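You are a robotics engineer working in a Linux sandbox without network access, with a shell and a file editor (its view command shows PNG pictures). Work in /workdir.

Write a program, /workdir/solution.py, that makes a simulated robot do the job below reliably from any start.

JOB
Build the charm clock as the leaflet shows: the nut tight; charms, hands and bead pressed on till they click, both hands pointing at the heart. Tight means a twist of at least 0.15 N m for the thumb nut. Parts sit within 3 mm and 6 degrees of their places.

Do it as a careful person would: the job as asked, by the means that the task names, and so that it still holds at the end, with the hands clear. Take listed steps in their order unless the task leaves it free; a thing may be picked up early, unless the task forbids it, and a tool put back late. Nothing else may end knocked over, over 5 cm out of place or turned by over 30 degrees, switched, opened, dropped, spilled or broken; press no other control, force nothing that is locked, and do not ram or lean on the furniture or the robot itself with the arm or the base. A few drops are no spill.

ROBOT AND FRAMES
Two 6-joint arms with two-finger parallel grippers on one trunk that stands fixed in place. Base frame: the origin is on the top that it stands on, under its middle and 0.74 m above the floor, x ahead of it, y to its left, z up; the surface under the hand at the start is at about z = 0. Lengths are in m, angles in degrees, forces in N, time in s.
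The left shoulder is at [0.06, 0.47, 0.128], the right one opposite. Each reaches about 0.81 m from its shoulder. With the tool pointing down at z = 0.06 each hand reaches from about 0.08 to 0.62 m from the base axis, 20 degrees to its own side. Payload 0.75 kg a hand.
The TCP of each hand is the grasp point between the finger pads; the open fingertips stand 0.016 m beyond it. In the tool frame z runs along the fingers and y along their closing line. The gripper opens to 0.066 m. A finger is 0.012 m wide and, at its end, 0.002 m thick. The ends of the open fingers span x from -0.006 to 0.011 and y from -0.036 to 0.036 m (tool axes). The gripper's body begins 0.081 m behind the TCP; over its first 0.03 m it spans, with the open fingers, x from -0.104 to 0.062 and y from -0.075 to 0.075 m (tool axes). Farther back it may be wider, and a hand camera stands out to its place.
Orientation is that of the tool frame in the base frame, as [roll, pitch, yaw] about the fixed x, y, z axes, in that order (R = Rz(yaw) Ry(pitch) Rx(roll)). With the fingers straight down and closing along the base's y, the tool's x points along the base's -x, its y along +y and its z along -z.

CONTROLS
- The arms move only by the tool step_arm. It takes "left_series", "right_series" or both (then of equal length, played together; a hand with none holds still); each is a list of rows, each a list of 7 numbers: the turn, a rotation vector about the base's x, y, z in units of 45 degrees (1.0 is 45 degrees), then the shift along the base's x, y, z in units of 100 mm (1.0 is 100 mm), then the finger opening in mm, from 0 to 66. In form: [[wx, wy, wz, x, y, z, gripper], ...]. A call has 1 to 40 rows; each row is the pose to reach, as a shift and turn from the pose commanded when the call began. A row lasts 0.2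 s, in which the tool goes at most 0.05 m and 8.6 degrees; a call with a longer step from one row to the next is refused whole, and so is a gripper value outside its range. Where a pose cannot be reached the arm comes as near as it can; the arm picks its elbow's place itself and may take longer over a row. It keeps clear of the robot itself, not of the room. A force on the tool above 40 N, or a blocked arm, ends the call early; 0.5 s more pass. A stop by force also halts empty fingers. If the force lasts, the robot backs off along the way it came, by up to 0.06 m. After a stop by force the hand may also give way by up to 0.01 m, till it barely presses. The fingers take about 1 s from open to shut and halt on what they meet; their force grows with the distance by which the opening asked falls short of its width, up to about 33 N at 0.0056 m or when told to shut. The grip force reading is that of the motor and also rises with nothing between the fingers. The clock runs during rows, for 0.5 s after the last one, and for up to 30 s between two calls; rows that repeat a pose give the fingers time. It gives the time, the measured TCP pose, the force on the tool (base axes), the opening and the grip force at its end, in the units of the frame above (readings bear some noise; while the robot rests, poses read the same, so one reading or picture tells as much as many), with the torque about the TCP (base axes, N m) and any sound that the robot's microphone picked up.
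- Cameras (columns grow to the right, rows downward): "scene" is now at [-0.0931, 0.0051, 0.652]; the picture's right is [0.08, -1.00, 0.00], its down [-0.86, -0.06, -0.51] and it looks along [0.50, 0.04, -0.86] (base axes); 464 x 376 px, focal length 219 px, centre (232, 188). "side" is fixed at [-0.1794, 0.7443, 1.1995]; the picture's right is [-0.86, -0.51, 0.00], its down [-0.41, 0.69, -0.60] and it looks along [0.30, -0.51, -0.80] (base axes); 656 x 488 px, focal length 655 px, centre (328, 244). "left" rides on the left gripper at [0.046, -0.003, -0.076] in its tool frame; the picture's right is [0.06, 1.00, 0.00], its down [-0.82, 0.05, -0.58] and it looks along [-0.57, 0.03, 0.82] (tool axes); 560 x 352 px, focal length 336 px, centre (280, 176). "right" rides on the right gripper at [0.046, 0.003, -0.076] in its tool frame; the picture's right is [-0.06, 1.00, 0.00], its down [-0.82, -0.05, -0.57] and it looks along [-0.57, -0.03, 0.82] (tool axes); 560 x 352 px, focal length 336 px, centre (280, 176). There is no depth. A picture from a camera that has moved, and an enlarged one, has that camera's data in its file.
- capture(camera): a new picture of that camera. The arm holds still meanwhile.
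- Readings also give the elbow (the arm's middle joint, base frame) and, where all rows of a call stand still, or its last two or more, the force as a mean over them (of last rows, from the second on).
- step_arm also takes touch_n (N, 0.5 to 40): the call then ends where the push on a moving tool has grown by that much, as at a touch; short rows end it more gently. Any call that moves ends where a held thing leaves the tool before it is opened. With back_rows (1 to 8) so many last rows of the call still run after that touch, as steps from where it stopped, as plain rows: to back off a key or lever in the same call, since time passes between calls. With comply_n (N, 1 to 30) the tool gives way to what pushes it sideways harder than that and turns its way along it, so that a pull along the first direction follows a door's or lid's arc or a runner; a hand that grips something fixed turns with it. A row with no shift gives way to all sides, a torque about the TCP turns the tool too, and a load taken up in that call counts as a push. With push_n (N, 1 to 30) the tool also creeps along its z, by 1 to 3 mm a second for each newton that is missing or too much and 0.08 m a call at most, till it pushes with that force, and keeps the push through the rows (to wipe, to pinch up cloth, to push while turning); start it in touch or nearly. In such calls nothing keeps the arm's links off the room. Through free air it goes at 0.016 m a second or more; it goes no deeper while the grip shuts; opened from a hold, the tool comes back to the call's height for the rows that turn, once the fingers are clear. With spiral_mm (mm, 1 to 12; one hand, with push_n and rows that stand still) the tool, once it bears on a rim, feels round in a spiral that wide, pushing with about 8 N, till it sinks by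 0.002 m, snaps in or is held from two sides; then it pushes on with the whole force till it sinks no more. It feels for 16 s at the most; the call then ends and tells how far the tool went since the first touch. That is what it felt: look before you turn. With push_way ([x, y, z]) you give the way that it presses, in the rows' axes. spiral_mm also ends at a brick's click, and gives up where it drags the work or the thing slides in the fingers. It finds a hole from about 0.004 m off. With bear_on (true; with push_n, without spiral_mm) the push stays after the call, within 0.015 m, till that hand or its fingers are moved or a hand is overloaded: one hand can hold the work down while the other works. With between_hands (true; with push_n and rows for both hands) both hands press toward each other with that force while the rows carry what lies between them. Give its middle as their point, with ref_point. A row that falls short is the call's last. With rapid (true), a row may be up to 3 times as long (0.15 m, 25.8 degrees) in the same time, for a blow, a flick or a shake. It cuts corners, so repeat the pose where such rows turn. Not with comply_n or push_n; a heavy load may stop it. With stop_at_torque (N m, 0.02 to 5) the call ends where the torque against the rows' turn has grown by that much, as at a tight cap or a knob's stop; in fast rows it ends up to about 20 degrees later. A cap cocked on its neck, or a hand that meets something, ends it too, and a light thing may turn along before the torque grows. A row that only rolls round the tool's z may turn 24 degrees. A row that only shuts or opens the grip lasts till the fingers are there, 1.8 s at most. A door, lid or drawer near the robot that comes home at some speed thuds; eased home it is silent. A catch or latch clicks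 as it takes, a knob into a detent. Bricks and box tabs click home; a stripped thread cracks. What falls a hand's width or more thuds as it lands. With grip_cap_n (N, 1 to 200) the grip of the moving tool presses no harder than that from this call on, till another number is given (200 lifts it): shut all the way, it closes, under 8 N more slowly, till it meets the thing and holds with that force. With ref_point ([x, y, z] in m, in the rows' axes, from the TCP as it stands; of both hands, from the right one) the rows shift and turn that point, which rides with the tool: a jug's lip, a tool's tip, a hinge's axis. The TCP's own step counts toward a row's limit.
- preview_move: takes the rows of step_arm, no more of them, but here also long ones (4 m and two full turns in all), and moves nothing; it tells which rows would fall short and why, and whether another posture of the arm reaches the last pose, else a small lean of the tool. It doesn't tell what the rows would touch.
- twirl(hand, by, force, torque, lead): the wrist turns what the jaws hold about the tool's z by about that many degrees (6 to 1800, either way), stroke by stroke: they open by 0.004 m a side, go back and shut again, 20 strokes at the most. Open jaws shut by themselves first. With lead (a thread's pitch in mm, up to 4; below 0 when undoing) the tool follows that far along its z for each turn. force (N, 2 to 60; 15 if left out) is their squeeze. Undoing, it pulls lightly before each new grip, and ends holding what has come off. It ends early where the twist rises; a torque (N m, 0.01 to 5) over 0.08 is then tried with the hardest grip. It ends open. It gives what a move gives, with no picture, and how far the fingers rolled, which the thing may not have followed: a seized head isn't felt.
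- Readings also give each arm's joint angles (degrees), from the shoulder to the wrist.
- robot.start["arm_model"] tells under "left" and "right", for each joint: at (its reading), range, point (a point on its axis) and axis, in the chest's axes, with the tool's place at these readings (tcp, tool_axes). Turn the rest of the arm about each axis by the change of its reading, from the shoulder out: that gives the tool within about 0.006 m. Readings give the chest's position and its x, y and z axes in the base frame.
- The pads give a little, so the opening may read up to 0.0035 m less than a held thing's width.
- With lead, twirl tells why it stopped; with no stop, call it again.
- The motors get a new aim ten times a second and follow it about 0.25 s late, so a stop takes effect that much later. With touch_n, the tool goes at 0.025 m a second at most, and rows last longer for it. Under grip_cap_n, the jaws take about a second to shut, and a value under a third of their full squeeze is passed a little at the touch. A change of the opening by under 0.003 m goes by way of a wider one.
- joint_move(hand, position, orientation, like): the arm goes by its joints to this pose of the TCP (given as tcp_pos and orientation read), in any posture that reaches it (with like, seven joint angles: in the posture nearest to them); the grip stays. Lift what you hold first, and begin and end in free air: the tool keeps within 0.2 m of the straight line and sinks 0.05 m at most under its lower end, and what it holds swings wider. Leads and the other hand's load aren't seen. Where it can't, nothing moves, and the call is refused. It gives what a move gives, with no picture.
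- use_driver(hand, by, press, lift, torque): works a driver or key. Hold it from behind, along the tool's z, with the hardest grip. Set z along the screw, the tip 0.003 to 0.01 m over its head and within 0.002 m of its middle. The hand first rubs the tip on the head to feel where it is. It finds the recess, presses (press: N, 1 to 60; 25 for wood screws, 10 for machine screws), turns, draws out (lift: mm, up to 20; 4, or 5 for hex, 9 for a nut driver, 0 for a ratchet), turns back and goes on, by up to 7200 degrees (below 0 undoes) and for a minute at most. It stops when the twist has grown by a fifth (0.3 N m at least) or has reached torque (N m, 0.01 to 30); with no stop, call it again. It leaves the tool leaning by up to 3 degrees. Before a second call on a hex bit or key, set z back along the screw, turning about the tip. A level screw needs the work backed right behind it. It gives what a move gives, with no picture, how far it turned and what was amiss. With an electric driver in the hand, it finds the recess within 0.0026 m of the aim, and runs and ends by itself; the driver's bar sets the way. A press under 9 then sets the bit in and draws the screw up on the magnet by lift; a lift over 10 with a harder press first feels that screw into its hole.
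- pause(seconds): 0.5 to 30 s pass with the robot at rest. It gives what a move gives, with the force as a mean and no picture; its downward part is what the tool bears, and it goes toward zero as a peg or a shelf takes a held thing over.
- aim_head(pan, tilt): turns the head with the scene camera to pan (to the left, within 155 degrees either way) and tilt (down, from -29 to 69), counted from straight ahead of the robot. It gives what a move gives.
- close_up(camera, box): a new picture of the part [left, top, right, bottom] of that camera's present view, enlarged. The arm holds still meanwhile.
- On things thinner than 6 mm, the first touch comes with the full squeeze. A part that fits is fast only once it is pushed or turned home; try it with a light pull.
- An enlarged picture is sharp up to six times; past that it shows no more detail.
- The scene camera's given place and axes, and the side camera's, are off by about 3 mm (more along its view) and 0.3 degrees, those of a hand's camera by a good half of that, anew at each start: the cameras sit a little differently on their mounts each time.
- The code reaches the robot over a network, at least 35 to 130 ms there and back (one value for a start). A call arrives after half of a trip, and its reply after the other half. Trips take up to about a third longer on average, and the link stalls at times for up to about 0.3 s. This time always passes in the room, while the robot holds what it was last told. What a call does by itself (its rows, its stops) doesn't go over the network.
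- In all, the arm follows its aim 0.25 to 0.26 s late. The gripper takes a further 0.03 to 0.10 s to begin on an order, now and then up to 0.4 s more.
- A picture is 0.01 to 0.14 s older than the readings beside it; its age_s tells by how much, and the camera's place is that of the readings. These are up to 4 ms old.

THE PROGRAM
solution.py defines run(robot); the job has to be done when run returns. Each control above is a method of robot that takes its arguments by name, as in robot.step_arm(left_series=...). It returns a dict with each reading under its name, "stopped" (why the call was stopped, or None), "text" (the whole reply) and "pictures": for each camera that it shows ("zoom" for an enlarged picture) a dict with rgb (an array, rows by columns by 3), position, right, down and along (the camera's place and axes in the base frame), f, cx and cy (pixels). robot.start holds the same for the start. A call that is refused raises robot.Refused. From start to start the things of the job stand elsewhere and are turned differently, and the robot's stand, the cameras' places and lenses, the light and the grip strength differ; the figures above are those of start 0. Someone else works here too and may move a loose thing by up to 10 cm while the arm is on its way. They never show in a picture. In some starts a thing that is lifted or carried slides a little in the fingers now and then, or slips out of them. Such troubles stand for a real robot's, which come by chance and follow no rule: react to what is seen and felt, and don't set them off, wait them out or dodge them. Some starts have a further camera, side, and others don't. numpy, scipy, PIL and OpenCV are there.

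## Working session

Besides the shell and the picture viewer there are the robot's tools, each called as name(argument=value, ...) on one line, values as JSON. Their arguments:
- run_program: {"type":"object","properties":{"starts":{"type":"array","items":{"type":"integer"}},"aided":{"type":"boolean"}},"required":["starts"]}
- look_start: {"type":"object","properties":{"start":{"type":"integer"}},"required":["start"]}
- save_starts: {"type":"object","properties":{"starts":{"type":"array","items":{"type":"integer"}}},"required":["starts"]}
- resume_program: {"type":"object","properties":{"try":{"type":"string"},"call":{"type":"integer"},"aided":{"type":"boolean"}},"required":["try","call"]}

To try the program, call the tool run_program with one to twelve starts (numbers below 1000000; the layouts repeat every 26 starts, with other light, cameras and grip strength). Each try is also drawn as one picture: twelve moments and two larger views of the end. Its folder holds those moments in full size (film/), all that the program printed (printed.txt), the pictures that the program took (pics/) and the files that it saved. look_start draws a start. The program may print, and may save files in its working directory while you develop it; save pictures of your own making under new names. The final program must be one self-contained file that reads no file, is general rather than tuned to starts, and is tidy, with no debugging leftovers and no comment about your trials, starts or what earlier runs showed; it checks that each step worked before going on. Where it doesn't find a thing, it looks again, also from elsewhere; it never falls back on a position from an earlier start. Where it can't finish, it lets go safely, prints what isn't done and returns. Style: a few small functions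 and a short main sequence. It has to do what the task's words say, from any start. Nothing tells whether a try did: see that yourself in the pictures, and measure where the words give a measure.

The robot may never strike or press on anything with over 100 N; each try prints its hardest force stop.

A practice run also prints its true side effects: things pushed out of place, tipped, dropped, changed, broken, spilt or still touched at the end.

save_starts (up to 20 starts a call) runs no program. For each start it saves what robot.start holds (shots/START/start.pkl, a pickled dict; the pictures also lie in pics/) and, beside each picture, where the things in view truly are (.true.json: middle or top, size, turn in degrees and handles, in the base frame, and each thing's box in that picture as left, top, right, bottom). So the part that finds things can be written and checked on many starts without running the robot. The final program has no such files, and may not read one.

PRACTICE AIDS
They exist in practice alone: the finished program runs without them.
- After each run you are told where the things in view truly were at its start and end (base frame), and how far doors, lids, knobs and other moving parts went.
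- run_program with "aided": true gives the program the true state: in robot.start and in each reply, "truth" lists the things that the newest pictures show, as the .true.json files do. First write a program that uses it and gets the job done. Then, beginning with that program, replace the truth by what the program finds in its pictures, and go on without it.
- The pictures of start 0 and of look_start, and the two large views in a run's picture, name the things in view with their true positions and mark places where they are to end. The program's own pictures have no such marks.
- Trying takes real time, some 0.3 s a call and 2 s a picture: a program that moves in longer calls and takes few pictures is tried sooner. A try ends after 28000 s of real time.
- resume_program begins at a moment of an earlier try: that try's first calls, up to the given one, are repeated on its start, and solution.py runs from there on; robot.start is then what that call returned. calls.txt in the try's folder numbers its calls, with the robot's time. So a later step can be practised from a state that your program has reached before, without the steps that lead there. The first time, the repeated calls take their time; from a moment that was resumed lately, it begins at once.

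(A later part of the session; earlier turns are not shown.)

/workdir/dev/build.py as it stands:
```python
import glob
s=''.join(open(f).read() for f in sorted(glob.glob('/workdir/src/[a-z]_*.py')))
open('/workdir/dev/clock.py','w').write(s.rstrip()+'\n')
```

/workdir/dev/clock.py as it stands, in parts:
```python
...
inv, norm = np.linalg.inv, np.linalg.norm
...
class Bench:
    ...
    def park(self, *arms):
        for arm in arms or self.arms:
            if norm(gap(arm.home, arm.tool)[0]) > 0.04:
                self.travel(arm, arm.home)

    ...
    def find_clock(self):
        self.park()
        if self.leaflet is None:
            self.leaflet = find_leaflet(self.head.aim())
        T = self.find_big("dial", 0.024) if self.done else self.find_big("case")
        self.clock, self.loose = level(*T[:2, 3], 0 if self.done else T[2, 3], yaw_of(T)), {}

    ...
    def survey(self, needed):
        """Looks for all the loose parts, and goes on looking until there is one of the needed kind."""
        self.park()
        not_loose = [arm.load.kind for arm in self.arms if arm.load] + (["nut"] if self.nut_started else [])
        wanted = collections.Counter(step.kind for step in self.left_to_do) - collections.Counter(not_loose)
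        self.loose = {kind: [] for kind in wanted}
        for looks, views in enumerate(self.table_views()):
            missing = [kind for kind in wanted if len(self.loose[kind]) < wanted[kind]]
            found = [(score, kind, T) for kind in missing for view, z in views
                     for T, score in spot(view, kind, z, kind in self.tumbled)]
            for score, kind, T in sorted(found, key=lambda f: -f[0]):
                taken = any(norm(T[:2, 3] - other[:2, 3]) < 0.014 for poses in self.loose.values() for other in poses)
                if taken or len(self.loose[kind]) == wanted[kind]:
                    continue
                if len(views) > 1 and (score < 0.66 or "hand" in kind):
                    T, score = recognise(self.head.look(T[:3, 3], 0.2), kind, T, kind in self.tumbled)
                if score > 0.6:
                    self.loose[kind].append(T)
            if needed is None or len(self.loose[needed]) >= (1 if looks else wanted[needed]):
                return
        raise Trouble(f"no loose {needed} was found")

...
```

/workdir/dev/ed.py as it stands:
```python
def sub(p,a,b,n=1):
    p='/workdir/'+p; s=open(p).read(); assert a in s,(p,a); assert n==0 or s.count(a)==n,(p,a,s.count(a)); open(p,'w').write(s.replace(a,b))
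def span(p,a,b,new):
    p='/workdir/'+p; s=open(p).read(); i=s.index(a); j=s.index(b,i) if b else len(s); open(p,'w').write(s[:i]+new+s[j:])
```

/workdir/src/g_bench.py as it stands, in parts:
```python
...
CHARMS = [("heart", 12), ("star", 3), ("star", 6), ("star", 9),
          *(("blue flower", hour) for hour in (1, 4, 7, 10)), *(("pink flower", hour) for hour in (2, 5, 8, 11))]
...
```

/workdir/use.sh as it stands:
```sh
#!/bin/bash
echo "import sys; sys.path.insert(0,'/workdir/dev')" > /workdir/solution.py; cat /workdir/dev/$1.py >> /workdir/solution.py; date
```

```bash
cd /workdir; cat src/d_finding.py
```

```text
# ---------------------------------------------------------------- finding the parts

# For each kind: its colour, radius and height (mm), and the turn after which it looks the same.
LOOKS = {
    "case": ("teal", 100, 24, 360), "dial": ("white", 100, 16, 360), "nut": ("brass", 12, 9, 0),
    "heart": ("red", 12, 12, 360), "star": ("yellow", 11, 12, 72),
    "blue flower": ("blue", 14, 12, 72), "pink flower": ("pink", 14, 12, 72),
    "hour hand": ("black", 8, 9, 360), "minute hand": ("orange", 8, 9, 360), "bead": ("green", 8, 12, 0),
}
HUES = {"red": (-10, 14), "orange": (12, 34), "brass": (30, 60), "yellow": (42, 75),
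        "green": (80, 150), "blue": (200, 250), "pink": (-65, -9)}

# The sides, as bearings in a part's own frame, on which it stands on edge; and its pitch where it lies on its head.
VALLEYS, ALL_ROUND, BLADE_EDGES = range(18, 360, 72), range(0, 360, 30), (86.5, 273.5)
EDGES = {"nut": ALL_ROUND, "bead": ALL_ROUND, "heart": (0, 135, 225), "star": VALLEYS, "blue flower": VALLEYS,
         "pink flower": VALLEYS, "hour hand": BLADE_EDGES, "minute hand": BLADE_EDGES}
ON_HEAD = {**dict.fromkeys(EDGES, 180), "hour hand": 171.7, "minute hand": 174.5}
NUT_OVER = pose(turn([0, 180, 0]), 9 * MM * UP)  # The nut looks the same either way up.


def lowest(kind, T):
    points = np.vstack([carry(T, solid.rings).reshape(-1, 3) for solid in MODELS[kind]])
    return points[points[:, 2] < points[:, 2].min() + 0.01 * MM].mean(0)


def middle(kind, T):
    return carry(T, LOOKS[kind][2] * MM / 2 * UP)


def lying(kind, place, pitch, edge):
    """The pose of a part on a level place, pitched from upright over that edge."""
    T = pose(turn([0, pitch, 0]) @ turn([0, 0, -edge]))
    return place @ nudged(T, -np.r_[middle(kind, T)[:2], lowest(kind, T)[2]])


def place_of(kind, T):
    """The level place under a part."""
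    return level(*middle(kind, T)[:2], lowest(kind, T)[2], yaw_of(T))


def contrast(view, colour, inside, outside):
    """How clearly each inner point has more of the colour than its outer one; 0 where that isn't seen."""
    inside, outside = view.project(inside), view.project(outside)
    image, flat = view.likeness(colour), (-1, inside.shape[-2], 2)
    fall = sample(image, inside.reshape(flat)) - sample(image, outside.reshape(flat))
    return np.tanh(np.maximum(fall.reshape(inside.shape[:-1]), -0.3)) * view.shows(inside) * view.shows(outside)


def round_patches(view, kind, z, most):
    """The places at height z where a patch of that kind's colour and size stands out."""
    colour, radius, height, _ = LOOKS[kind]
    pixels = np.stack(np.meshgrid(*(np.arange(0, n, 3) for n in view.size)), -1)
    middles = view.on_level(pixels, z + height * MM / 2)
    inner, outer = max(0.55 * radius, radius - 14), radius + 4 + 0.4 * min(height, radius)
    score = np.mean([contrast(view, colour, middles + way * inner, middles + way * outer)
                     for way in np.c_[disc(MM, 12), np.zeros(12)]], 0)
    score = cv2.GaussianBlur(score, (0, 0), 1) * (view.hidden()[::3, ::3] == 0)
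    score *= np.all(np.abs(middles[..., :2] - [0.3, 0]) < [0.38, 0.7], -1)
    peaks = (score == cv2.dilate(score, np.ones((9, 9)))) & (score > 0.3)
    return [level(x, y, z) for x, y, _ in middles[peaks][np.argsort(-score[peaks])][:most]]


def resemblance(view, kind, T, strict=True):
    """How well the model at T covers a patch of its own colour, from 0 to 1; if strict, also of its own hue."""
    colour, inside, around = LOOKS[kind][0], *np.zeros((2, *view.size[::-1]), np.uint8)
    for solid in MODELS[kind]:
        paint(inside, view, solid, T, 1)
        paint(around, view, solid, T, 1, grow=int(7 * MM * view.scale(T[:3, 3])) + 1)
    seen = (around > 0) & (view.hidden() == 0)
    values, rgb, inside = view.likeness(colour)[seen], view.rgb[seen], inside[seen] > 0
    if min(inside.sum(), (~inside).sum()) < 20:
        return 0.0
    high, low = np.percentile(values[inside], 65), np.median(values[~inside])
    patch = values > (high + low) / 2
    if high < low + 0.3 or not np.any(patch & inside):
        return 0.0
    hue, strength, _ = cv2.cvtColor(np.median(rgb[patch & inside], 0)[None, None], cv2.COLOR_RGB2HSV)[0, 0]
    first, last = HUES.get(colour, (0, 360))
    if strict and ((hue - first) % 360 > last - first or (strength < 0.15 if colour in HUES else strength > 0.35)):
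        return 0.0
    return np.sum(patch & inside) / np.sum(patch | inside)


def refit(view, kind, T, spin=20):
    """The pose near T that suits the picture, and its score."""
    T, share = fit(view, MODELS[kind], T, 0.002, [0.02, 0.02, 0.004, 1, 1, spin])
    return T, np.sqrt(share) * resemblance(view, kind, T)


def hole_darkness(view, kind, T):
    """How much darker than the rest the middle is of that face of the part which is turned to the camera."""
    face = LOOKS[kind][2] * (carry(inv(T), view.pose[:3, 3])[2] > 0)
    ring = carry(T, np.c_[disc(7.5 if kind == "nut" else 5.5, 12), np.full(12, face)] * MM)
    hole, rest = sample(view.rgb, view.project([0.2 * ring + 0.8 * ring.mean(0), ring])).max(-1)
    return 1 - hole.mean() / np.percentile(rest, 35)


def identify(view, kind, place, reach=0.005, pitch=0, edge=0):
    """Tries that kind's model on a level place, turned every way. Gives the best pose and its score."""
    solids, period = MODELS[kind], 360 if pitch == 90 else LOOKS[kind][3]
    yaws = np.arange(0, max(period, 1), 2 if "hand" in kind else 18 if period == 72 else 30)
    stance = lying(kind, np.eye(4), pitch, edge)
    poses = [place @ level(0, 0, 0, yaw) @ stance for yaw in yaws]
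    if "hand" in kind:
        blades = np.array([carry(T, np.linspace([14, 0, 2], [42, 0, 2], 8) * MM) for T in poses])
        aside = np.array([np.cross(UP, T[:3, 0]) * 9 * MM for T in poses])[:, None]
        clear = np.minimum(*(contrast(view, solids[0].colour, blades, blades + way * aside) for way in (1, -1)))
        poses = [poses[clear.sum(1).argmax()]]
    return refit(view, kind, best_of(slide(view, solids, T, reach) for T in poses)[0])


def judge(view, kind, place, T):
    """Tries the stance of T on that place. Gives the pose and a score for its outline and for the hole in its foot."""
    T = nudged(T, gap(place, place_of(kind, T))[0])
    T, score = refit(view, kind, slide(view, MODELS[kind], T, 0.008)[0], 4)
    eye = carry(inv(T), view.pose[:3, 3])
    misfit = abs(np.clip(3 * hole_darkness(view, kind, T), 0, 1) - (eye[2] < 0 or kind == "nut"))
    return T, score - ("hand" not in kind) * misfit * min(abs(eye[2]) / norm(eye), 0.5) / 2


def how_it_lies(kind, *sightings):
    """The pose and score of a part that may lie on its foot, head or edge, from views with its place in each."""
    stances = [(0, 0)] if kind == "nut" else [(0, 0), (ON_HEAD[kind], 0)]
    stances += [(90, edge) for edge in EDGES[kind] if edge <= LOOKS[kind][3]]
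    guesses = [identify(view, kind, place, 0.008, *stance)[0] for view, place in sightings for stance in stances]
    guesses += [nudged(T, degrees=180 * UP) for T in guesses if 45 < tilt_of(T) < 135 and "hand" not in kind]
    found = [[judge(view, kind, place, T) for view, place in sightings] for T in guesses]
    return best_of(max(found, key=lambda fits: sum(score for _, score in fits)))


def recognise(view, kind, place, tumbled):
    """The exact place of a part and its score; only one that may have tumbled is tried in every stance."""
    T, score = identify(view, kind, place)
    score *= kind != "nut" or hole_darkness(view, kind, T) > 0.15
    if tumbled and score < 0.66:
        T, score = how_it_lies(kind, (view, place))
    return level(*middle(kind, T)[:2], place[2, 3], yaw_of(T)), score


def spot(view, kind, z, tumbled):
    """The small parts of that kind that lie at height z in the picture, with their scores."""
    found = [recognise(view, kind, place, tumbled) for place in round_patches(view, kind, z, 7)
             if "hand" in kind or resemblance(view, kind, place)]
    return [(place, score) for place, score in found if score > 0.4]


def find_clutter(views):
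    """The places on the table that are not seen to be bare: where an edge shows, or that no picture covers."""
    places = np.stack(np.meshgrid(np.arange(-0.1, 0.8, 0.003), np.arange(-0.8, 0.8, 0.003), 0), -1)[:, :, 0]
    bare = np.zeros(places.shape[:2], bool)
    for view in views:
        edges = cv2.morphologyEx(np.log(view.rgb + 0.05), cv2.MORPH_GRADIENT, np.ones((3, 3))).max(-1)
        pixels = view.project(places)
        bare |= view.shows(pixels) & (sample(cv2.dilate(edges, np.ones((5, 5))), pixels) < 0.3)
    return KDTree(places[~bare][:, :2])


def find_case(view, T):
    """The case near T, turned by its square movement and its pin."""
    slack = [0.02, 0.02, 0.004, 0.2, 0.2, 5]
    T = fit(view, [SHELL], slide(view, [SHELL], T, 0.02)[0], 0.005, slack)[0]
    T, _ = best_of(slide(view, [MOVEMENT], nudged(T, degrees=a * UP), 0.002) for a in range(0, 90, 4))
    T = fit(view, [SHELL, MOVEMENT], T, 0.003, slack)[0]
    pin, *sides = (np.array([np.c_[np.full((4, 2), polar(95 * MM, quarter + a)), np.arange(25, 33, 2) * MM]
                             for quarter in (0, 90, 180, 270)]) for a in (0, 4, -4))
    evidence = sum(contrast(view, "brass", carry(T, pin), carry(T, side)).sum(1) for side in sides)
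    return fit(view, MODELS["case"], T @ level(0, 0, 0, 90 * evidence.argmax()), 0.002, slack)


def find_dial(view, T, fitted=()):
    """The dial near T, turned by its pegs, its notch, its figures and the parts fitted to it."""
    plate, marks, slack = MODELS["dial"][:1], [*PEGS, *fitted], [0.02, 0.02, 0.01, 6, 6, 5]
    T = fit(view, plate, slide(view, plate, T, 0.02)[0], 0.012, slack)[0]
    T, _ = best_of(slide(view, marks, T @ level(0, 0, 0, a), 0.003) for a in range(0, 360 if fitted else 30, 3))
    T, share = fit(view, [*MODELS["dial"], *fitted], T, 0.004, slack)

    def darkness(hour, x, y):
        points = np.stack(np.meshgrid(np.linspace(*x, 12), np.linspace(*y, 12), 6), -1)[:, :, 0] * MM
        return -sample(view.likeness("white"), view.project(carry(T @ level(0, 0, 0, -30 * hour), points))).mean()

    def evidence(h):
        return (darkness(h, (92, 97), (-3, 3)) - darkness(h, (84, 88), (-3, 3))
                + 3 * darkness(h, (38, 50), (-9, 9)) + sum(darkness(h + k, (38, 50), (-4, 4)) for k in (3, 6, 9)))

    return T @ level(0, 0, 0, 0 if fitted else -30 * max(range(12), key=evidence)), share


def agreement(view, solids, T):
    """The share of the solids' outline that lies on edges. It is middling where little of them is in view."""
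    offsets, clear, spread = edge_misses(view, solids, T, 0.0003)[:, 6:9].T
    return (np.sum((clear > 0.3) & (np.abs(offsets) < 2.5 * spread)) + 5) / (len(clear) + 10)


def match_clock(view, model, near, reach):
    """The clock within reach of where it was. Only its marks, the things off its middle, tell how it is turned."""
    marks = [solid for solid in model if norm(solid.middle[:2]) > 0.02]
    pivot, found = level(*view.on_level(view.centre, 0.03)[:2]), []

    def starts():
        for a in (0, -5, 5):
            yield slide(view, model, pivot @ level(0, 0, 0, a) @ inv(pivot) @ near, reach)[0]
        centred = max(found, key=lambda f: f[2])[0]
        centred = nudged(centred, degrees=wrap(yaw_of(near) - yaw_of(centred)) * UP)
        yield from best_few((slide(view, marks, centred @ level(0, 0, 0, a), 0.003) for a in range(-12, 13, 3)), 3)

    for T in starts():
        T = fit(view, model, T, 0.002 + reach / 6, [0.01, 0.01, 0.005, 100 * reach, 100 * reach, 3])[0]
        T, share = fit(view, model, T, 0.002, [0.003, 0.003, 0.003, 1, 1, 1.5])
        found.append((T, min(share, 0.2 + agreement(view, marks, T)), share))
        if found[-1][1] > 0.88:
            break
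    return max(found, key=lambda f: f[1] - abs(wrap(yaw_of(f[0]) - yaw_of(near))) / 200)[:2]


def find_leaflet(view):
    """The middle of the leaflet's foot, with x toward its back; None if there is none."""
    y, z = np.linspace(-0.2, 0.2, 15), np.linspace(0.01, 0.1, 5)
    inside, outside = (np.vstack([np.c_[0 * y + x, y, 0 * y + foot], *(np.c_[z * LEAN, 0 * z + s, z] for s in (w, -w))])
                       for x, foot, w in ((0.003, 0.005, 0.204), (-0.008, 0, 0.222)))
    places = np.stack(np.meshgrid(np.arange(0.3, 0.75, 0.005), np.arange(-0.35, 0.35, 0.01), 0), -1).reshape(-1, 1, 3)
    best = (None, 0.3)
    for yaw in np.arange(-30, 31, 2):
        R = turn([0, 0, yaw]).T
        score = contrast(view, "white", places + inside @ R, places + outside @ R).mean(1)
        best = best_of([best, (level(*places[score.argmax(), 0], yaw), score.max())])
    return best[0]
```

```bash
cd /workdir; python3 - <<'E'
import sys; sys.path.insert(0,'dev')
from ed import sub
sub('src/g_bench.py','''        self.park()
        not_loose =''','''        self.find_clock()
        not_loose =''')
sub('src/g_bench.py','''        self.loose = {kind: [] for kind in wanted}
''','''        self.loose, fitted = {kind: [] for kind in wanted}, [self.clock @ step.place for step in self.pressed]
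''')
sub('src/g_bench.py','''                taken = any(norm(T[:2, 3] - other[:2, 3]) < 0.014 for poses in self.loose.values() for other in poses)
''','''                taken = any(norm(T[:2, 3] - other[:2, 3]) < 0.014 for other in sum(self.loose.values(), fitted))
''')
E
python3 dev/build.py && python3 dev/lint.py; grep -n "def survey" -A24 dev/clock.py
```

```text
0 long lines []
triple blanks 0
1178:    def survey(self, needed):
1179-        """Looks for all the loose parts, and goes on looking until there is one of the needed kind."""
1180-        self.find_clock()
1181-        not_loose = [arm.load.kind for arm in self.arms if arm.load] + (["nut"] if self.nut_started else [])
1182-        wanted = collections.Counter(step.kind for step in self.left_to_do) - collections.Counter(not_loose)
1183-        self.loose, fitted = {kind: [] for kind in wanted}, [self.clock @ step.place for step in self.pressed]
1184-        for looks, views in enumerate(self.table_views()):
1185-            missing = [kind for kind in wanted if len(self.loose[kind]) < wanted[kind]]
1186-            found = [(score, kind, T) for kind in missing for view, z in views
1187-                     for T, score in spot(view, kind, z, kind in self.tumbled)]
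1188-            for score, kind, T in sorted(found, key=lambda f: -f[0]):
1189-                taken = any(norm(T[:2, 3] - other[:2, 3]) < 0.014 for other in sum(self.loose.values(), fitted))
1190-                if taken or len(self.loose[kind]) == wanted[kind]:
1191-                    continue
1192-                if len(views) > 1 and (score < 0.66 or "hand" in kind):
1193-                    T, score = recognise(self.head.look(T[:3, 3], 0.2), kind, T, kind in self.tumbled)
1194-                if score > 0.6:
1195-                    self.loose[kind].append(T)
1196-            if needed is None or len(self.loose[needed]) >= (1 if looks else wanted[needed]):
1197-                return
1198-        raise Trouble(f"no loose {needed} was found")
1199-
1200-    def crowding(self, points, radius):
1201-        """How badly things on the table reach into that radius round these points."""
1202-        return 3 * (max(0, radius - self.clutter.query(points[:, :2])[0].min(initial=1)) / (5 * MM)) ** 2
```

```bash
cd /workdir; python3 - <<'E'
import sys; sys.path.insert(0,'dev')
from ed import sub
sub('src/g_bench.py','''        self.loose, fitted = {kind: [] for kind in wanted}, [self.clock @ step.place for step in self.pressed]
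''','''        fitted = [self.clock @ step.place for step in self.pressed if step.kind in dict(CHARMS)]
        self.loose = {kind: [] for kind in wanted}
''')
E
python3 dev/build.py && python3 dev/lint.py; ./use.sh t17
```

```text
0 long lines []
triple blanks 0
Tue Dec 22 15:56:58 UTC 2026
```

run_program(starts=[1026,1036,1015,1022,1019,1024,1030], aided=true)

```text
start 1026: the program ran to its end; ended at 930 s after 1018 calls; force stops 0; side effects: none; picture: runs/064_start1026/film.png
truly, at the start (base frame, m): clock case middle [0.326, 0.03, 0.037], turned -85.0 degrees; clock dial middle [0.184, 0.283, 0.021], turned -3.0 degrees; thumb nut middle [0.409, 0.191, 0.005], turned -55.0 degrees; flower charm middle [0.112, 0.007, 0.006], turned 110.0 degrees; star charm middle [0.151, -0.209, 0.006], turned -102.0 degrees; flower charm middle [0.034, -0.227, 0.006], turned -73.0 degrees; heart charm middle [0.268, -0.346, 0.006], turned -29.0 degrees; flower charm middle [0.306, -0.128, 0.006], turned 87.0 degrees; flower charm middle [0.383, -0.216, 0.006], turned -39.0 degrees; star charm middle [0.254, -0.29, 0.006], turned -73.0 degrees; flower charm middle [0.175, -0.361, 0.006], turned 76.0 degrees; flower charm middle [0.3, -0.199, 0.006], turned 100.0 degrees; star charm middle [0.429, -0.133, 0.006], turned -141.0 degrees; flower charm middle [0.384, -0.287, 0.006], turned 53.0 degrees; flower charm middle [0.288, -0.455, 0.006], turned -86.0 degrees; centre bead middle [0.345, -0.17, 0.006], turned -119.0 degrees
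truly, at the end (base frame, m): clock case middle [0.322, 0.037, 0.037], turned -80.0 degrees; clock dial middle [0.322, 0.038, 0.032], turned -81.0 degrees; thumb nut middle [0.322, 0.037, 0.044], turned -84.0 degrees; flower charm middle [0.112, 0.007, 0.006], turned 110.0 degrees; star charm middle [0.151, -0.209, 0.006], turned -102.0 degrees; flower charm middle [0.034, -0.227, 0.006], turned -73.0 degrees; heart charm middle [0.395, 0.049, 0.036], turned -81.0 degrees; flower charm middle [0.306, -0.128, 0.006], turned 87.0 degrees; flower charm middle [0.383, -0.216, 0.006], turned -39.0 degrees; star charm middle [0.254, -0.29, 0.006], turned -73.0 degrees; flower charm middle [0.175, -0.361, 0.006], turned 76.0 degrees; flower charm middle [0.39, 0.011, 0.036], turned -153.0 degrees; star charm middle [0.332, -0.036, 0.036], turned -154.0 degrees; flower charm middle [0.384, -0.287, 0.006], turned 53.0 degrees; flower charm middle [0.288, -0.455, 0.006], turned -86.0 degrees; hour hand middle [0.341, 0.04, 0.055], turned -81.0 degrees
heart at 12: the heart at 12 was -6 degrees askew
star at 3: the star at 3 was -7 degrees askew
blue flower at 1: the blue flower at 1 was 10 degrees askew
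hour hand: no good grip on the hour hand was found
hour hand: the hour hand was 8 degrees askew
hour hand: the hour hand slipped out
hour hand: the hour hand is not where it was
The clock is built.

start 1036: the program ran to its end; ended at 1061 s after 1029 calls; force stops 1, the hardest at 40 N; side effects: none; picture: runs/064_start1036/film.png
truly, at the start (base frame, m): clock case middle [0.321, -0.059, 0.037], turned -86.0 degrees; clock dial middle [0.29, 0.363, 0.01], turned -134.0 degrees; thumb nut middle [0.361, 0.208, 0.005], turned -42.0 degrees; flower charm middle [0.137, -0.149, 0.006], turned 39.0 degrees; star charm middle [0.163, -0.205, 0.006], turned 100.0 degrees; flower charm middle [0.201, -0.351, 0.006], turned 144.0 degrees; heart charm middle [0.27, -0.438, 0.006], turned 122.0 degrees; flower charm middle [0.337, -0.249, 0.006], turned -92.0 degrees; flower charm middle [0.373, -0.313, 0.006], turned -49.0 degrees; star charm middle [0.226, -0.276, 0.006], turned 30.0 degrees; flower charm middle [0.144, -0.362, 0.006], turned 31.0 degrees; flower charm middle [0.386, -0.215, 0.006], turned -113.0 degrees; star charm middle [0.441, -0.282, 0.006], turned 96.0 degrees; flower charm middle [0.452, -0.419, 0.006], turned -160.0 degrees; flower charm middle [0.419, -0.472, 0.006], turned 20.0 degrees; hour hand middle [0.151, 0.058, 0.005], turned 21.0 degrees
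truly, at the end (base frame, m): clock case middle [0.316, -0.086, 0.037], turned -72.0 degrees; clock dial middle [0.317, -0.086, 0.032], turned -73.0 degrees; thumb nut middle [0.316, -0.086, 0.044], turned -64.0 degrees; flower charm middle [0.389, -0.103, 0.036], turned -73.0 degrees; star charm middle [0.337, -0.157, 0.036], turned -146.0 degrees; flower charm middle [0.201, -0.351, 0.006], turned 144.0 degrees; heart charm middle [0.387, -0.064, 0.036], turned -73.0 degrees; flower charm middle [0.337, -0.249, 0.006], turned -92.0 degrees; flower charm middle [0.373, -0.313, 0.006], turned -49.0 degrees; star charm middle [0.357, -0.124, 0.036], turned -69.0 degrees; flower charm middle [0.144, -0.362, 0.006], turned 31.0 degrees; flower charm middle [0.386, -0.215, 0.006], turned -113.0 degrees; star charm middle [0.441, -0.282, 0.006], turned 96.0 degrees; flower charm middle [0.452, -0.419, 0.006], turned -160.0 degrees; flower charm middle [0.419, -0.472, 0.006], turned 20.0 degrees; hour hand middle [0.334, -0.08, 0.055], turned -73.0 degrees
heart at 12: the heart at 12 was -6 degrees askew
heart at 12: the heart at 12 did not click
star at 3: the star at 3 was 10 degrees askew
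star at 3: the star at 3 did not click
star at 3: the star at 3 did not click
blue flower at 1: the blue flower at 1 was 9 degrees askew
hour hand: the hour hand was -7 degrees askew
The clock is built.

start 1015: the program ran to its end; ended at 801 s after 1067 calls; force stops 0; side effects: none; picture: runs/064_start1015/film.png
truly, at the start (base frame, m): clock case middle [0.281, 0.036, 0.037], turned -165.0 degrees; clock dial middle [0.271, 0.45, 0.016], turned 83.0 degrees; thumb nut middle [0.43, 0.196, 0.005], turned -86.0 degrees; flower charm middle [0.111, -0.054, 0.006], turned -2.0 degrees; star charm middle [0.025, -0.099, 0.006], turned 94.0 degrees; flower charm middle [0.102, -0.197, 0.006], turned 143.0 degrees; heart charm middle [0.038, -0.345, 0.006], turned -75.0 degrees; flower charm middle [0.14, -0.131, 0.006], turned -173.0 degrees; flower charm middle [0.223, -0.24, 0.006], turned -90.0 degrees; star charm middle [0.376, -0.193, 0.006], turned -11.0 degrees; flower charm middle [0.208, -0.368, 0.006], turned -98.0 degrees; flower charm middle [0.26, -0.142, 0.006], turned 0.0 degrees; star charm middle [0.285, -0.189, 0.006], turned 7.0 degrees; flower charm middle [0.281, -0.262, 0.006], turned -6.0 degrees; flower charm middle [0.374, -0.313, 0.006], turned -98.0 degrees; hour hand middle [0.15, 0.278, 0.005], turned -19.0 degrees
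truly, at the end (base frame, m): clock case middle [0.271, 0.029, 0.037], turned -156.0 degrees; clock dial middle [0.271, 0.029, 0.032], turned -157.0 degrees; thumb nut middle [0.271, 0.029, 0.044], turned -120.0 degrees; flower charm middle [0.111, -0.054, 0.006], turned -2.0 degrees; star charm middle [0.025, -0.099, 0.006], turned 94.0 degrees; flower charm middle [0.102, -0.197, 0.006], turned 143.0 degrees; heart charm middle [0.301, -0.038, 0.036], turned -156.0 degrees; flower charm middle [0.14, -0.131, 0.006], turned -173.0 degrees; flower charm middle [0.223, -0.24, 0.006], turned -90.0 degrees; star charm middle [0.205, 0.0, 0.036], turned -10.0 degrees; flower charm middle [0.208, -0.368, 0.006], turned -98.0 degrees; flower charm middle [0.264, -0.044, 0.036], turned -10.0 degrees; star charm middle [0.285, -0.189, 0.006], turned 7.0 degrees; flower charm middle [0.281, -0.262, 0.006], turned -6.0 degrees; flower charm middle [0.374, -0.313, 0.006], turned -98.0 degrees; hour hand middle [0.279, 0.011, 0.055], turned -156.0 degrees
heart at 12: the heart at 12 was -5 degrees askew
star at 3: the star at 3 was 6 degrees askew
star at 3: the star at 3 popped off again
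blue flower at 1: the blue flower at 1 was -5 degrees askew
hour hand: no good grip on the hour hand was found
hour hand: the hour hand was 7 degrees askew
The clock is built.

start 1022: the program ran to its end; ended at 770 s after 870 calls; force stops 0; side effects: none; picture: runs/064_start1022/film.png
truly, at the start (base frame, m): clock case middle [0.437, 0.002, 0.037], turned 5.0 degrees; clock dial middle [0.218, 0.298, 0.013], turned 74.0 degrees; thumb nut middle [0.199, 0.062, 0.005], turned -160.0 degrees; flower charm middle [0.245, -0.024, 0.006], turned 64.0 degrees; star charm middle [0.202, -0.201, 0.006], turned -127.0 degrees; flower charm middle [0.286, -0.367, 0.006], turned -139.0 degrees; heart charm middle [0.19, -0.425, 0.006], turned -133.0 degrees; flower charm middle [0.279, -0.155, 0.006], turned 90.0 degrees; flower charm middle [0.368, -0.148, 0.006], turned -13.0 degrees; star charm middle [0.292, -0.272, 0.006], turned 24.0 degrees; flower charm middle [0.386, -0.387, 0.006], turned -96.0 degrees; flower charm middle [0.31, -0.206, 0.006], turned -109.0 degrees; star charm middle [0.504, -0.171, 0.006], turned 151.0 degrees; flower charm middle [0.416, -0.281, 0.006], turned -164.0 degrees; flower charm middle [0.351, -0.264, 0.006], turned 0.0 degrees; minute hand middle [0.317, 0.228, 0.004], turned -10.0 degrees
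truly, at the end (base frame, m): clock case middle [0.402, 0.041, 0.037], turned -1.0 degrees; clock dial middle [0.401, 0.042, 0.032], turned -1.0 degrees; thumb nut middle [0.402, 0.041, 0.044], turned -173.0 degrees; flower charm middle [0.439, 0.105, 0.036], turned -147.0 degrees; star charm middle [0.202, -0.201, 0.006], turned -127.0 degrees; flower charm middle [0.286, -0.367, 0.006], turned -139.0 degrees; heart charm middle [0.403, 0.116, 0.036], turned 0.0 degrees; flower charm middle [0.279, -0.155, 0.006], turned 90.0 degrees; flower charm middle [0.368, -0.148, 0.006], turned -13.0 degrees; star charm middle [0.477, 0.041, 0.036], turned -1.0 degrees; flower charm middle [0.386, -0.387, 0.006], turned -96.0 degrees; flower charm middle [0.31, -0.206, 0.006], turned -109.0 degrees; star charm middle [0.504, -0.171, 0.006], turned 151.0 degrees; flower charm middle [0.416, -0.281, 0.006], turned -164.0 degrees; flower charm middle [0.351, -0.264, 0.006], turned 0.0 degrees; hour hand middle [0.402, 0.06, 0.055], turned -2.0 degrees
heart at 12: the heart is not where it was
heart at 12: the heart at 12 was 6 degrees askew
heart at 12: the heart at 12 popped off again
star at 3: the star at 3 was -9 degrees askew
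blue flower at 1: the blue flower slipped out
blue flower at 1: the blue flower at 1 popped off again
hour hand: the hour hand was 7 degrees askew
The clock is built.

start 1019: the program ran to its end; ended at 750 s after 939 calls; force stops 0; side effects: none; picture: runs/064_start1019/film.png
truly, at the start (base frame, m): clock case middle [0.339, -0.013, 0.037], turned -91.0 degrees; clock dial middle [0.291, 0.347, 0.017], turned 84.0 degrees; thumb nut middle [0.177, 0.126, 0.005], turned -35.0 degrees; flower charm middle [0.27, -0.159, 0.006], turned -154.0 degrees; star charm middle [0.113, -0.16, 0.006], turned 12.0 degrees; flower charm middle [0.209, -0.247, 0.006], turned -119.0 degrees; heart charm middle [0.174, -0.427, 0.006], turned -174.0 degrees; flower charm middle [0.362, -0.191, 0.006], turned -136.0 degrees; flower charm middle [0.279, -0.262, 0.006], turned -65.0 degrees; star charm middle [0.331, -0.35, 0.006], turned -29.0 degrees; flower charm middle [0.277, -0.382, 0.006], turned 45.0 degrees; flower charm middle [0.436, -0.2, 0.006], turned 99.0 degrees; star charm middle [0.432, -0.258, 0.006], turned 168.0 degrees; flower charm middle [0.389, -0.337, 0.006], turned 51.0 degrees; flower charm middle [0.326, -0.46, 0.006], turned 131.0 degrees; hour hand middle [0.225, 0.252, 0.005], turned -30.0 degrees
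truly, at the end (base frame, m): clock case middle [0.335, -0.036, 0.037], turned -78.0 degrees; clock dial middle [0.335, -0.035, 0.032], turned -79.0 degrees; thumb nut middle [0.335, -0.036, 0.044], turned -43.0 degrees; flower charm middle [0.404, -0.06, 0.036], turned -151.0 degrees; star charm middle [0.113, -0.16, 0.006], turned 12.0 degrees; flower charm middle [0.209, -0.247, 0.006], turned -119.0 degrees; heart charm middle [0.407, -0.021, 0.036], turned -78.0 degrees; flower charm middle [0.362, -0.191, 0.006], turned -136.0 degrees; flower charm middle [0.279, -0.262, 0.006], turned -65.0 degrees; star charm middle [0.331, -0.35, 0.006], turned -29.0 degrees; flower charm middle [0.277, -0.382, 0.006], turned 45.0 degrees; flower charm middle [0.436, -0.2, 0.006], turned 99.0 degrees; star charm middle [0.347, -0.109, 0.036], turned -151.0 degrees; flower charm middle [0.389, -0.337, 0.006], turned 51.0 degrees; flower charm middle [0.326, -0.46, 0.006], turned 131.0 degrees; hour hand middle [0.353, -0.032, 0.055], turned -79.0 degrees
heart at 12: the heart at 12 was 6 degrees askew
star at 3: the star at 3 was -6 degrees askew
blue flower at 1: the blue flower at 1 was -6 degrees askew
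hour hand: the hour hand was -7 degrees askew
The clock is built.

start 1024: the program ran to its end; ended at 632 s after 706 calls; force stops 0; side effects: none; picture: runs/064_start1024/film.png
truly, at the start (base frame, m): clock case middle [0.236, -0.007, 0.037], turned -16.0 degrees; clock dial middle [0.499, 0.275, 0.021], turned 55.0 degrees; thumb nut middle [0.407, 0.289, 0.005], turned -147.0 degrees; flower charm middle [0.303, -0.219, 0.006], turned 92.0 degrees; star charm middle [0.222, -0.263, 0.006], turned -75.0 degrees; flower charm middle [0.147, -0.327, 0.006], turned -118.0 degrees; heart charm middle [0.24, -0.346, 0.006], turned 77.0 degrees; flower charm middle [0.423, -0.108, 0.006], turned -76.0 degrees; flower charm middle [0.362, -0.196, 0.006], turned 142.0 degrees; star charm middle [0.381, -0.306, 0.006], turned 15.0 degrees; flower charm middle [0.345, -0.378, 0.006], turned 112.0 degrees; flower charm middle [0.52, -0.083, 0.006], turned 13.0 degrees; star charm middle [0.492, -0.213, 0.006], turned -109.0 degrees; flower charm middle [0.418, -0.244, 0.006], turned 102.0 degrees; flower charm middle [0.323, -0.285, 0.006], turned 80.0 degrees; hour hand middle [0.179, 0.176, 0.005], turned -23.0 degrees
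truly, at the end (base frame, m): clock case middle [0.229, -0.001, 0.037], turned -13.0 degrees; clock dial middle [0.229, -0.001, 0.032], turned -13.0 degrees; thumb nut middle [0.229, -0.001, 0.044], turned 162.0 degrees; flower charm middle [0.279, 0.053, 0.036], turned -158.0 degrees; star charm middle [0.302, -0.018, 0.036], turned -13.0 degrees; flower charm middle [0.147, -0.327, 0.006], turned -118.0 degrees; heart charm middle [0.246, 0.071, 0.036], turned -13.0 degrees; flower charm middle [0.423, -0.108, 0.006], turned -76.0 degrees; flower charm middle [0.362, -0.196, 0.006], turned 142.0 degrees; star charm middle [0.381, -0.306, 0.006], turned 15.0 degrees; flower charm middle [0.345, -0.378, 0.006], turned 112.0 degrees; flower charm middle [0.52, -0.083, 0.006], turned 13.0 degrees; star charm middle [0.492, -0.213, 0.006], turned -109.0 degrees; flower charm middle [0.418, -0.244, 0.006], turned 102.0 degrees; flower charm middle [0.323, -0.285, 0.006], turned 80.0 degrees; hour hand middle [0.234, 0.017, 0.055], turned -14.0 degrees
heart at 12: the heart at 12 was -7 degrees askew
star at 3: the star at 3 was -11 degrees askew
blue flower at 1: the blue flower at 1 was -7 degrees askew
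hour hand: the hour hand was 7 degrees askew
The clock is built.

start 1030: the program ran to its end; ended at 738 s after 820 calls; force stops 0; side effects: none; picture: runs/064_start1030/film.png
truly, at the start (base frame, m): clock case middle [0.308, -0.083, 0.037], turned -95.0 degrees; clock dial middle [0.222, 0.274, 0.014], turned 82.0 degrees; thumb nut middle [0.139, -0.026, 0.005], turned 23.0 degrees; flower charm middle [0.155, -0.256, 0.006], turned -3.0 degrees; star charm middle [0.11, -0.186, 0.006], turned -168.0 degrees; flower charm middle [0.219, -0.387, 0.006], turned -4.0 degrees; heart charm middle [0.037, -0.32, 0.006], turned -76.0 degrees; flower charm middle [0.301, -0.25, 0.006], turned 121.0 degrees; flower charm middle [0.319, -0.318, 0.006], turned -104.0 degrees; star charm middle [0.312, -0.395, 0.006], turned 37.0 degrees; flower charm middle [0.41, -0.445, 0.006], turned -71.0 degrees; flower charm middle [0.362, -0.26, 0.006], turned 98.0 degrees; star charm middle [0.416, -0.266, 0.006], turned 165.0 degrees; flower charm middle [0.404, -0.354, 0.006], turned 67.0 degrees; flower charm middle [0.389, -0.526, 0.006], turned -144.0 degrees; hour hand middle [0.12, 0.074, 0.005], turned 3.0 degrees
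truly, at the end (base frame, m): clock case middle [0.293, -0.115, 0.037], turned -89.0 degrees; clock dial middle [0.294, -0.115, 0.032], turned -89.0 degrees; thumb nut middle [0.293, -0.115, 0.044], turned -3.0 degrees; flower charm middle [0.259, -0.18, 0.036], turned -17.0 degrees; star charm middle [0.29, -0.041, 0.036], turned -161.0 degrees; flower charm middle [0.358, -0.076, 0.036], turned -17.0 degrees; heart charm middle [0.368, -0.113, 0.036], turned -90.0 degrees; flower charm middle [0.332, -0.177, 0.036], turned 128.0 degrees; flower charm middle [0.359, -0.151, 0.036], turned -89.0 degrees; star charm middle [0.296, -0.187, 0.036], turned 55.0 degrees; flower charm middle [0.23, -0.152, 0.036], turned 127.0 degrees; flower charm middle [0.228, -0.078, 0.036], turned 128.0 degrees; star charm middle [0.218, -0.117, 0.036], turned -161.0 degrees; flower charm middle [0.329, -0.049, 0.036], turned 127.0 degrees; flower charm middle [0.255, -0.052, 0.036], turned -88.0 degrees; hour hand middle [0.312, -0.115, 0.055], turned -90.0 degrees
blue flower at 10: the blue flower is not where it was
pink flower at 5: the pink flower at 5 popped off again
pink flower at 8: the pink flower slipped out
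The clock is built.
```

```bash
cd /workdir; grep -n "" runs/064_start1036/out.txt | sed -n 1,400p | cut -c1-200 | grep -n -i "star\|ASKEW\|TWIST\|RESNAP\|stop\|pull" | head -80
```

```text
50:50:[61|44s] survey {'nut': [[362, 210]], 'heart': [[275, -437]], 'star': [[228, -276]], 'blue flower': [[140, -149]], 'hour hand': [[159, 41]], 'minute hand': [[229, 241]], 'bead': [[332, -297]]}
103:103:[109|99s] stroke twist 0.00
117:117:[122|116s] stroke twist 0.00
131:131:[135|132s] stroke twist 0.00
143:143:[146|146s] stroke twist 0.00
155:155:[157|160s] stroke twist 0.00
168:168:[169|175s] stroke twist 0.00
177:177:[178|187s]    twirl 324 roll -97.6 z57.9 Fz0.1 Tz0.04 w21.6 STOP 
184:184:[184|192s] stroke twist 0.36
192:192:[200|197s] survey {'heart': [[275, -438]], 'star': [[228, -276]], 'blue flower': [[140, -149]], 'hour hand': [[159, 41]], 'minute hand': [[229, 241]], 'bead': [[333, -297]]}
203:203:[211|208s] ASKEW heart -6
226:226:[228|225s] TWIST heart
237:237:[237|231s] TWISTED True
242:242:[239|233s] RESNAP 1
243:243:[239|233s] !! press_fit the heart at 12 was -6 degrees askew
254:254:[247|238s] PULL heart fast [0.08, 0.65, 0.91, 0.87]
285:285:[280|266s] ASKEW heart 0
287:287:[283|267s] PULL heart loose [0.95, 0.27, 0.63, 0.72]
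315:315:[305|298s] PULL heart loose [0.92, 0.63, 0.65, 0.68]
337:337:[322|326s] PULL heart loose [0.99, 0.08, 0.11, 0.11]
363:363:[342|355s] PULL heart loose [0.93, 0.52, 0.53, 0.58]
369:369:[356|360s] survey {'star': [[228, -276]], 'blue flower': [[140, -149]], 'hour hand': [[159, 41]], 'minute hand': [[229, 241]], 'bead': [[333, -298]]}
```

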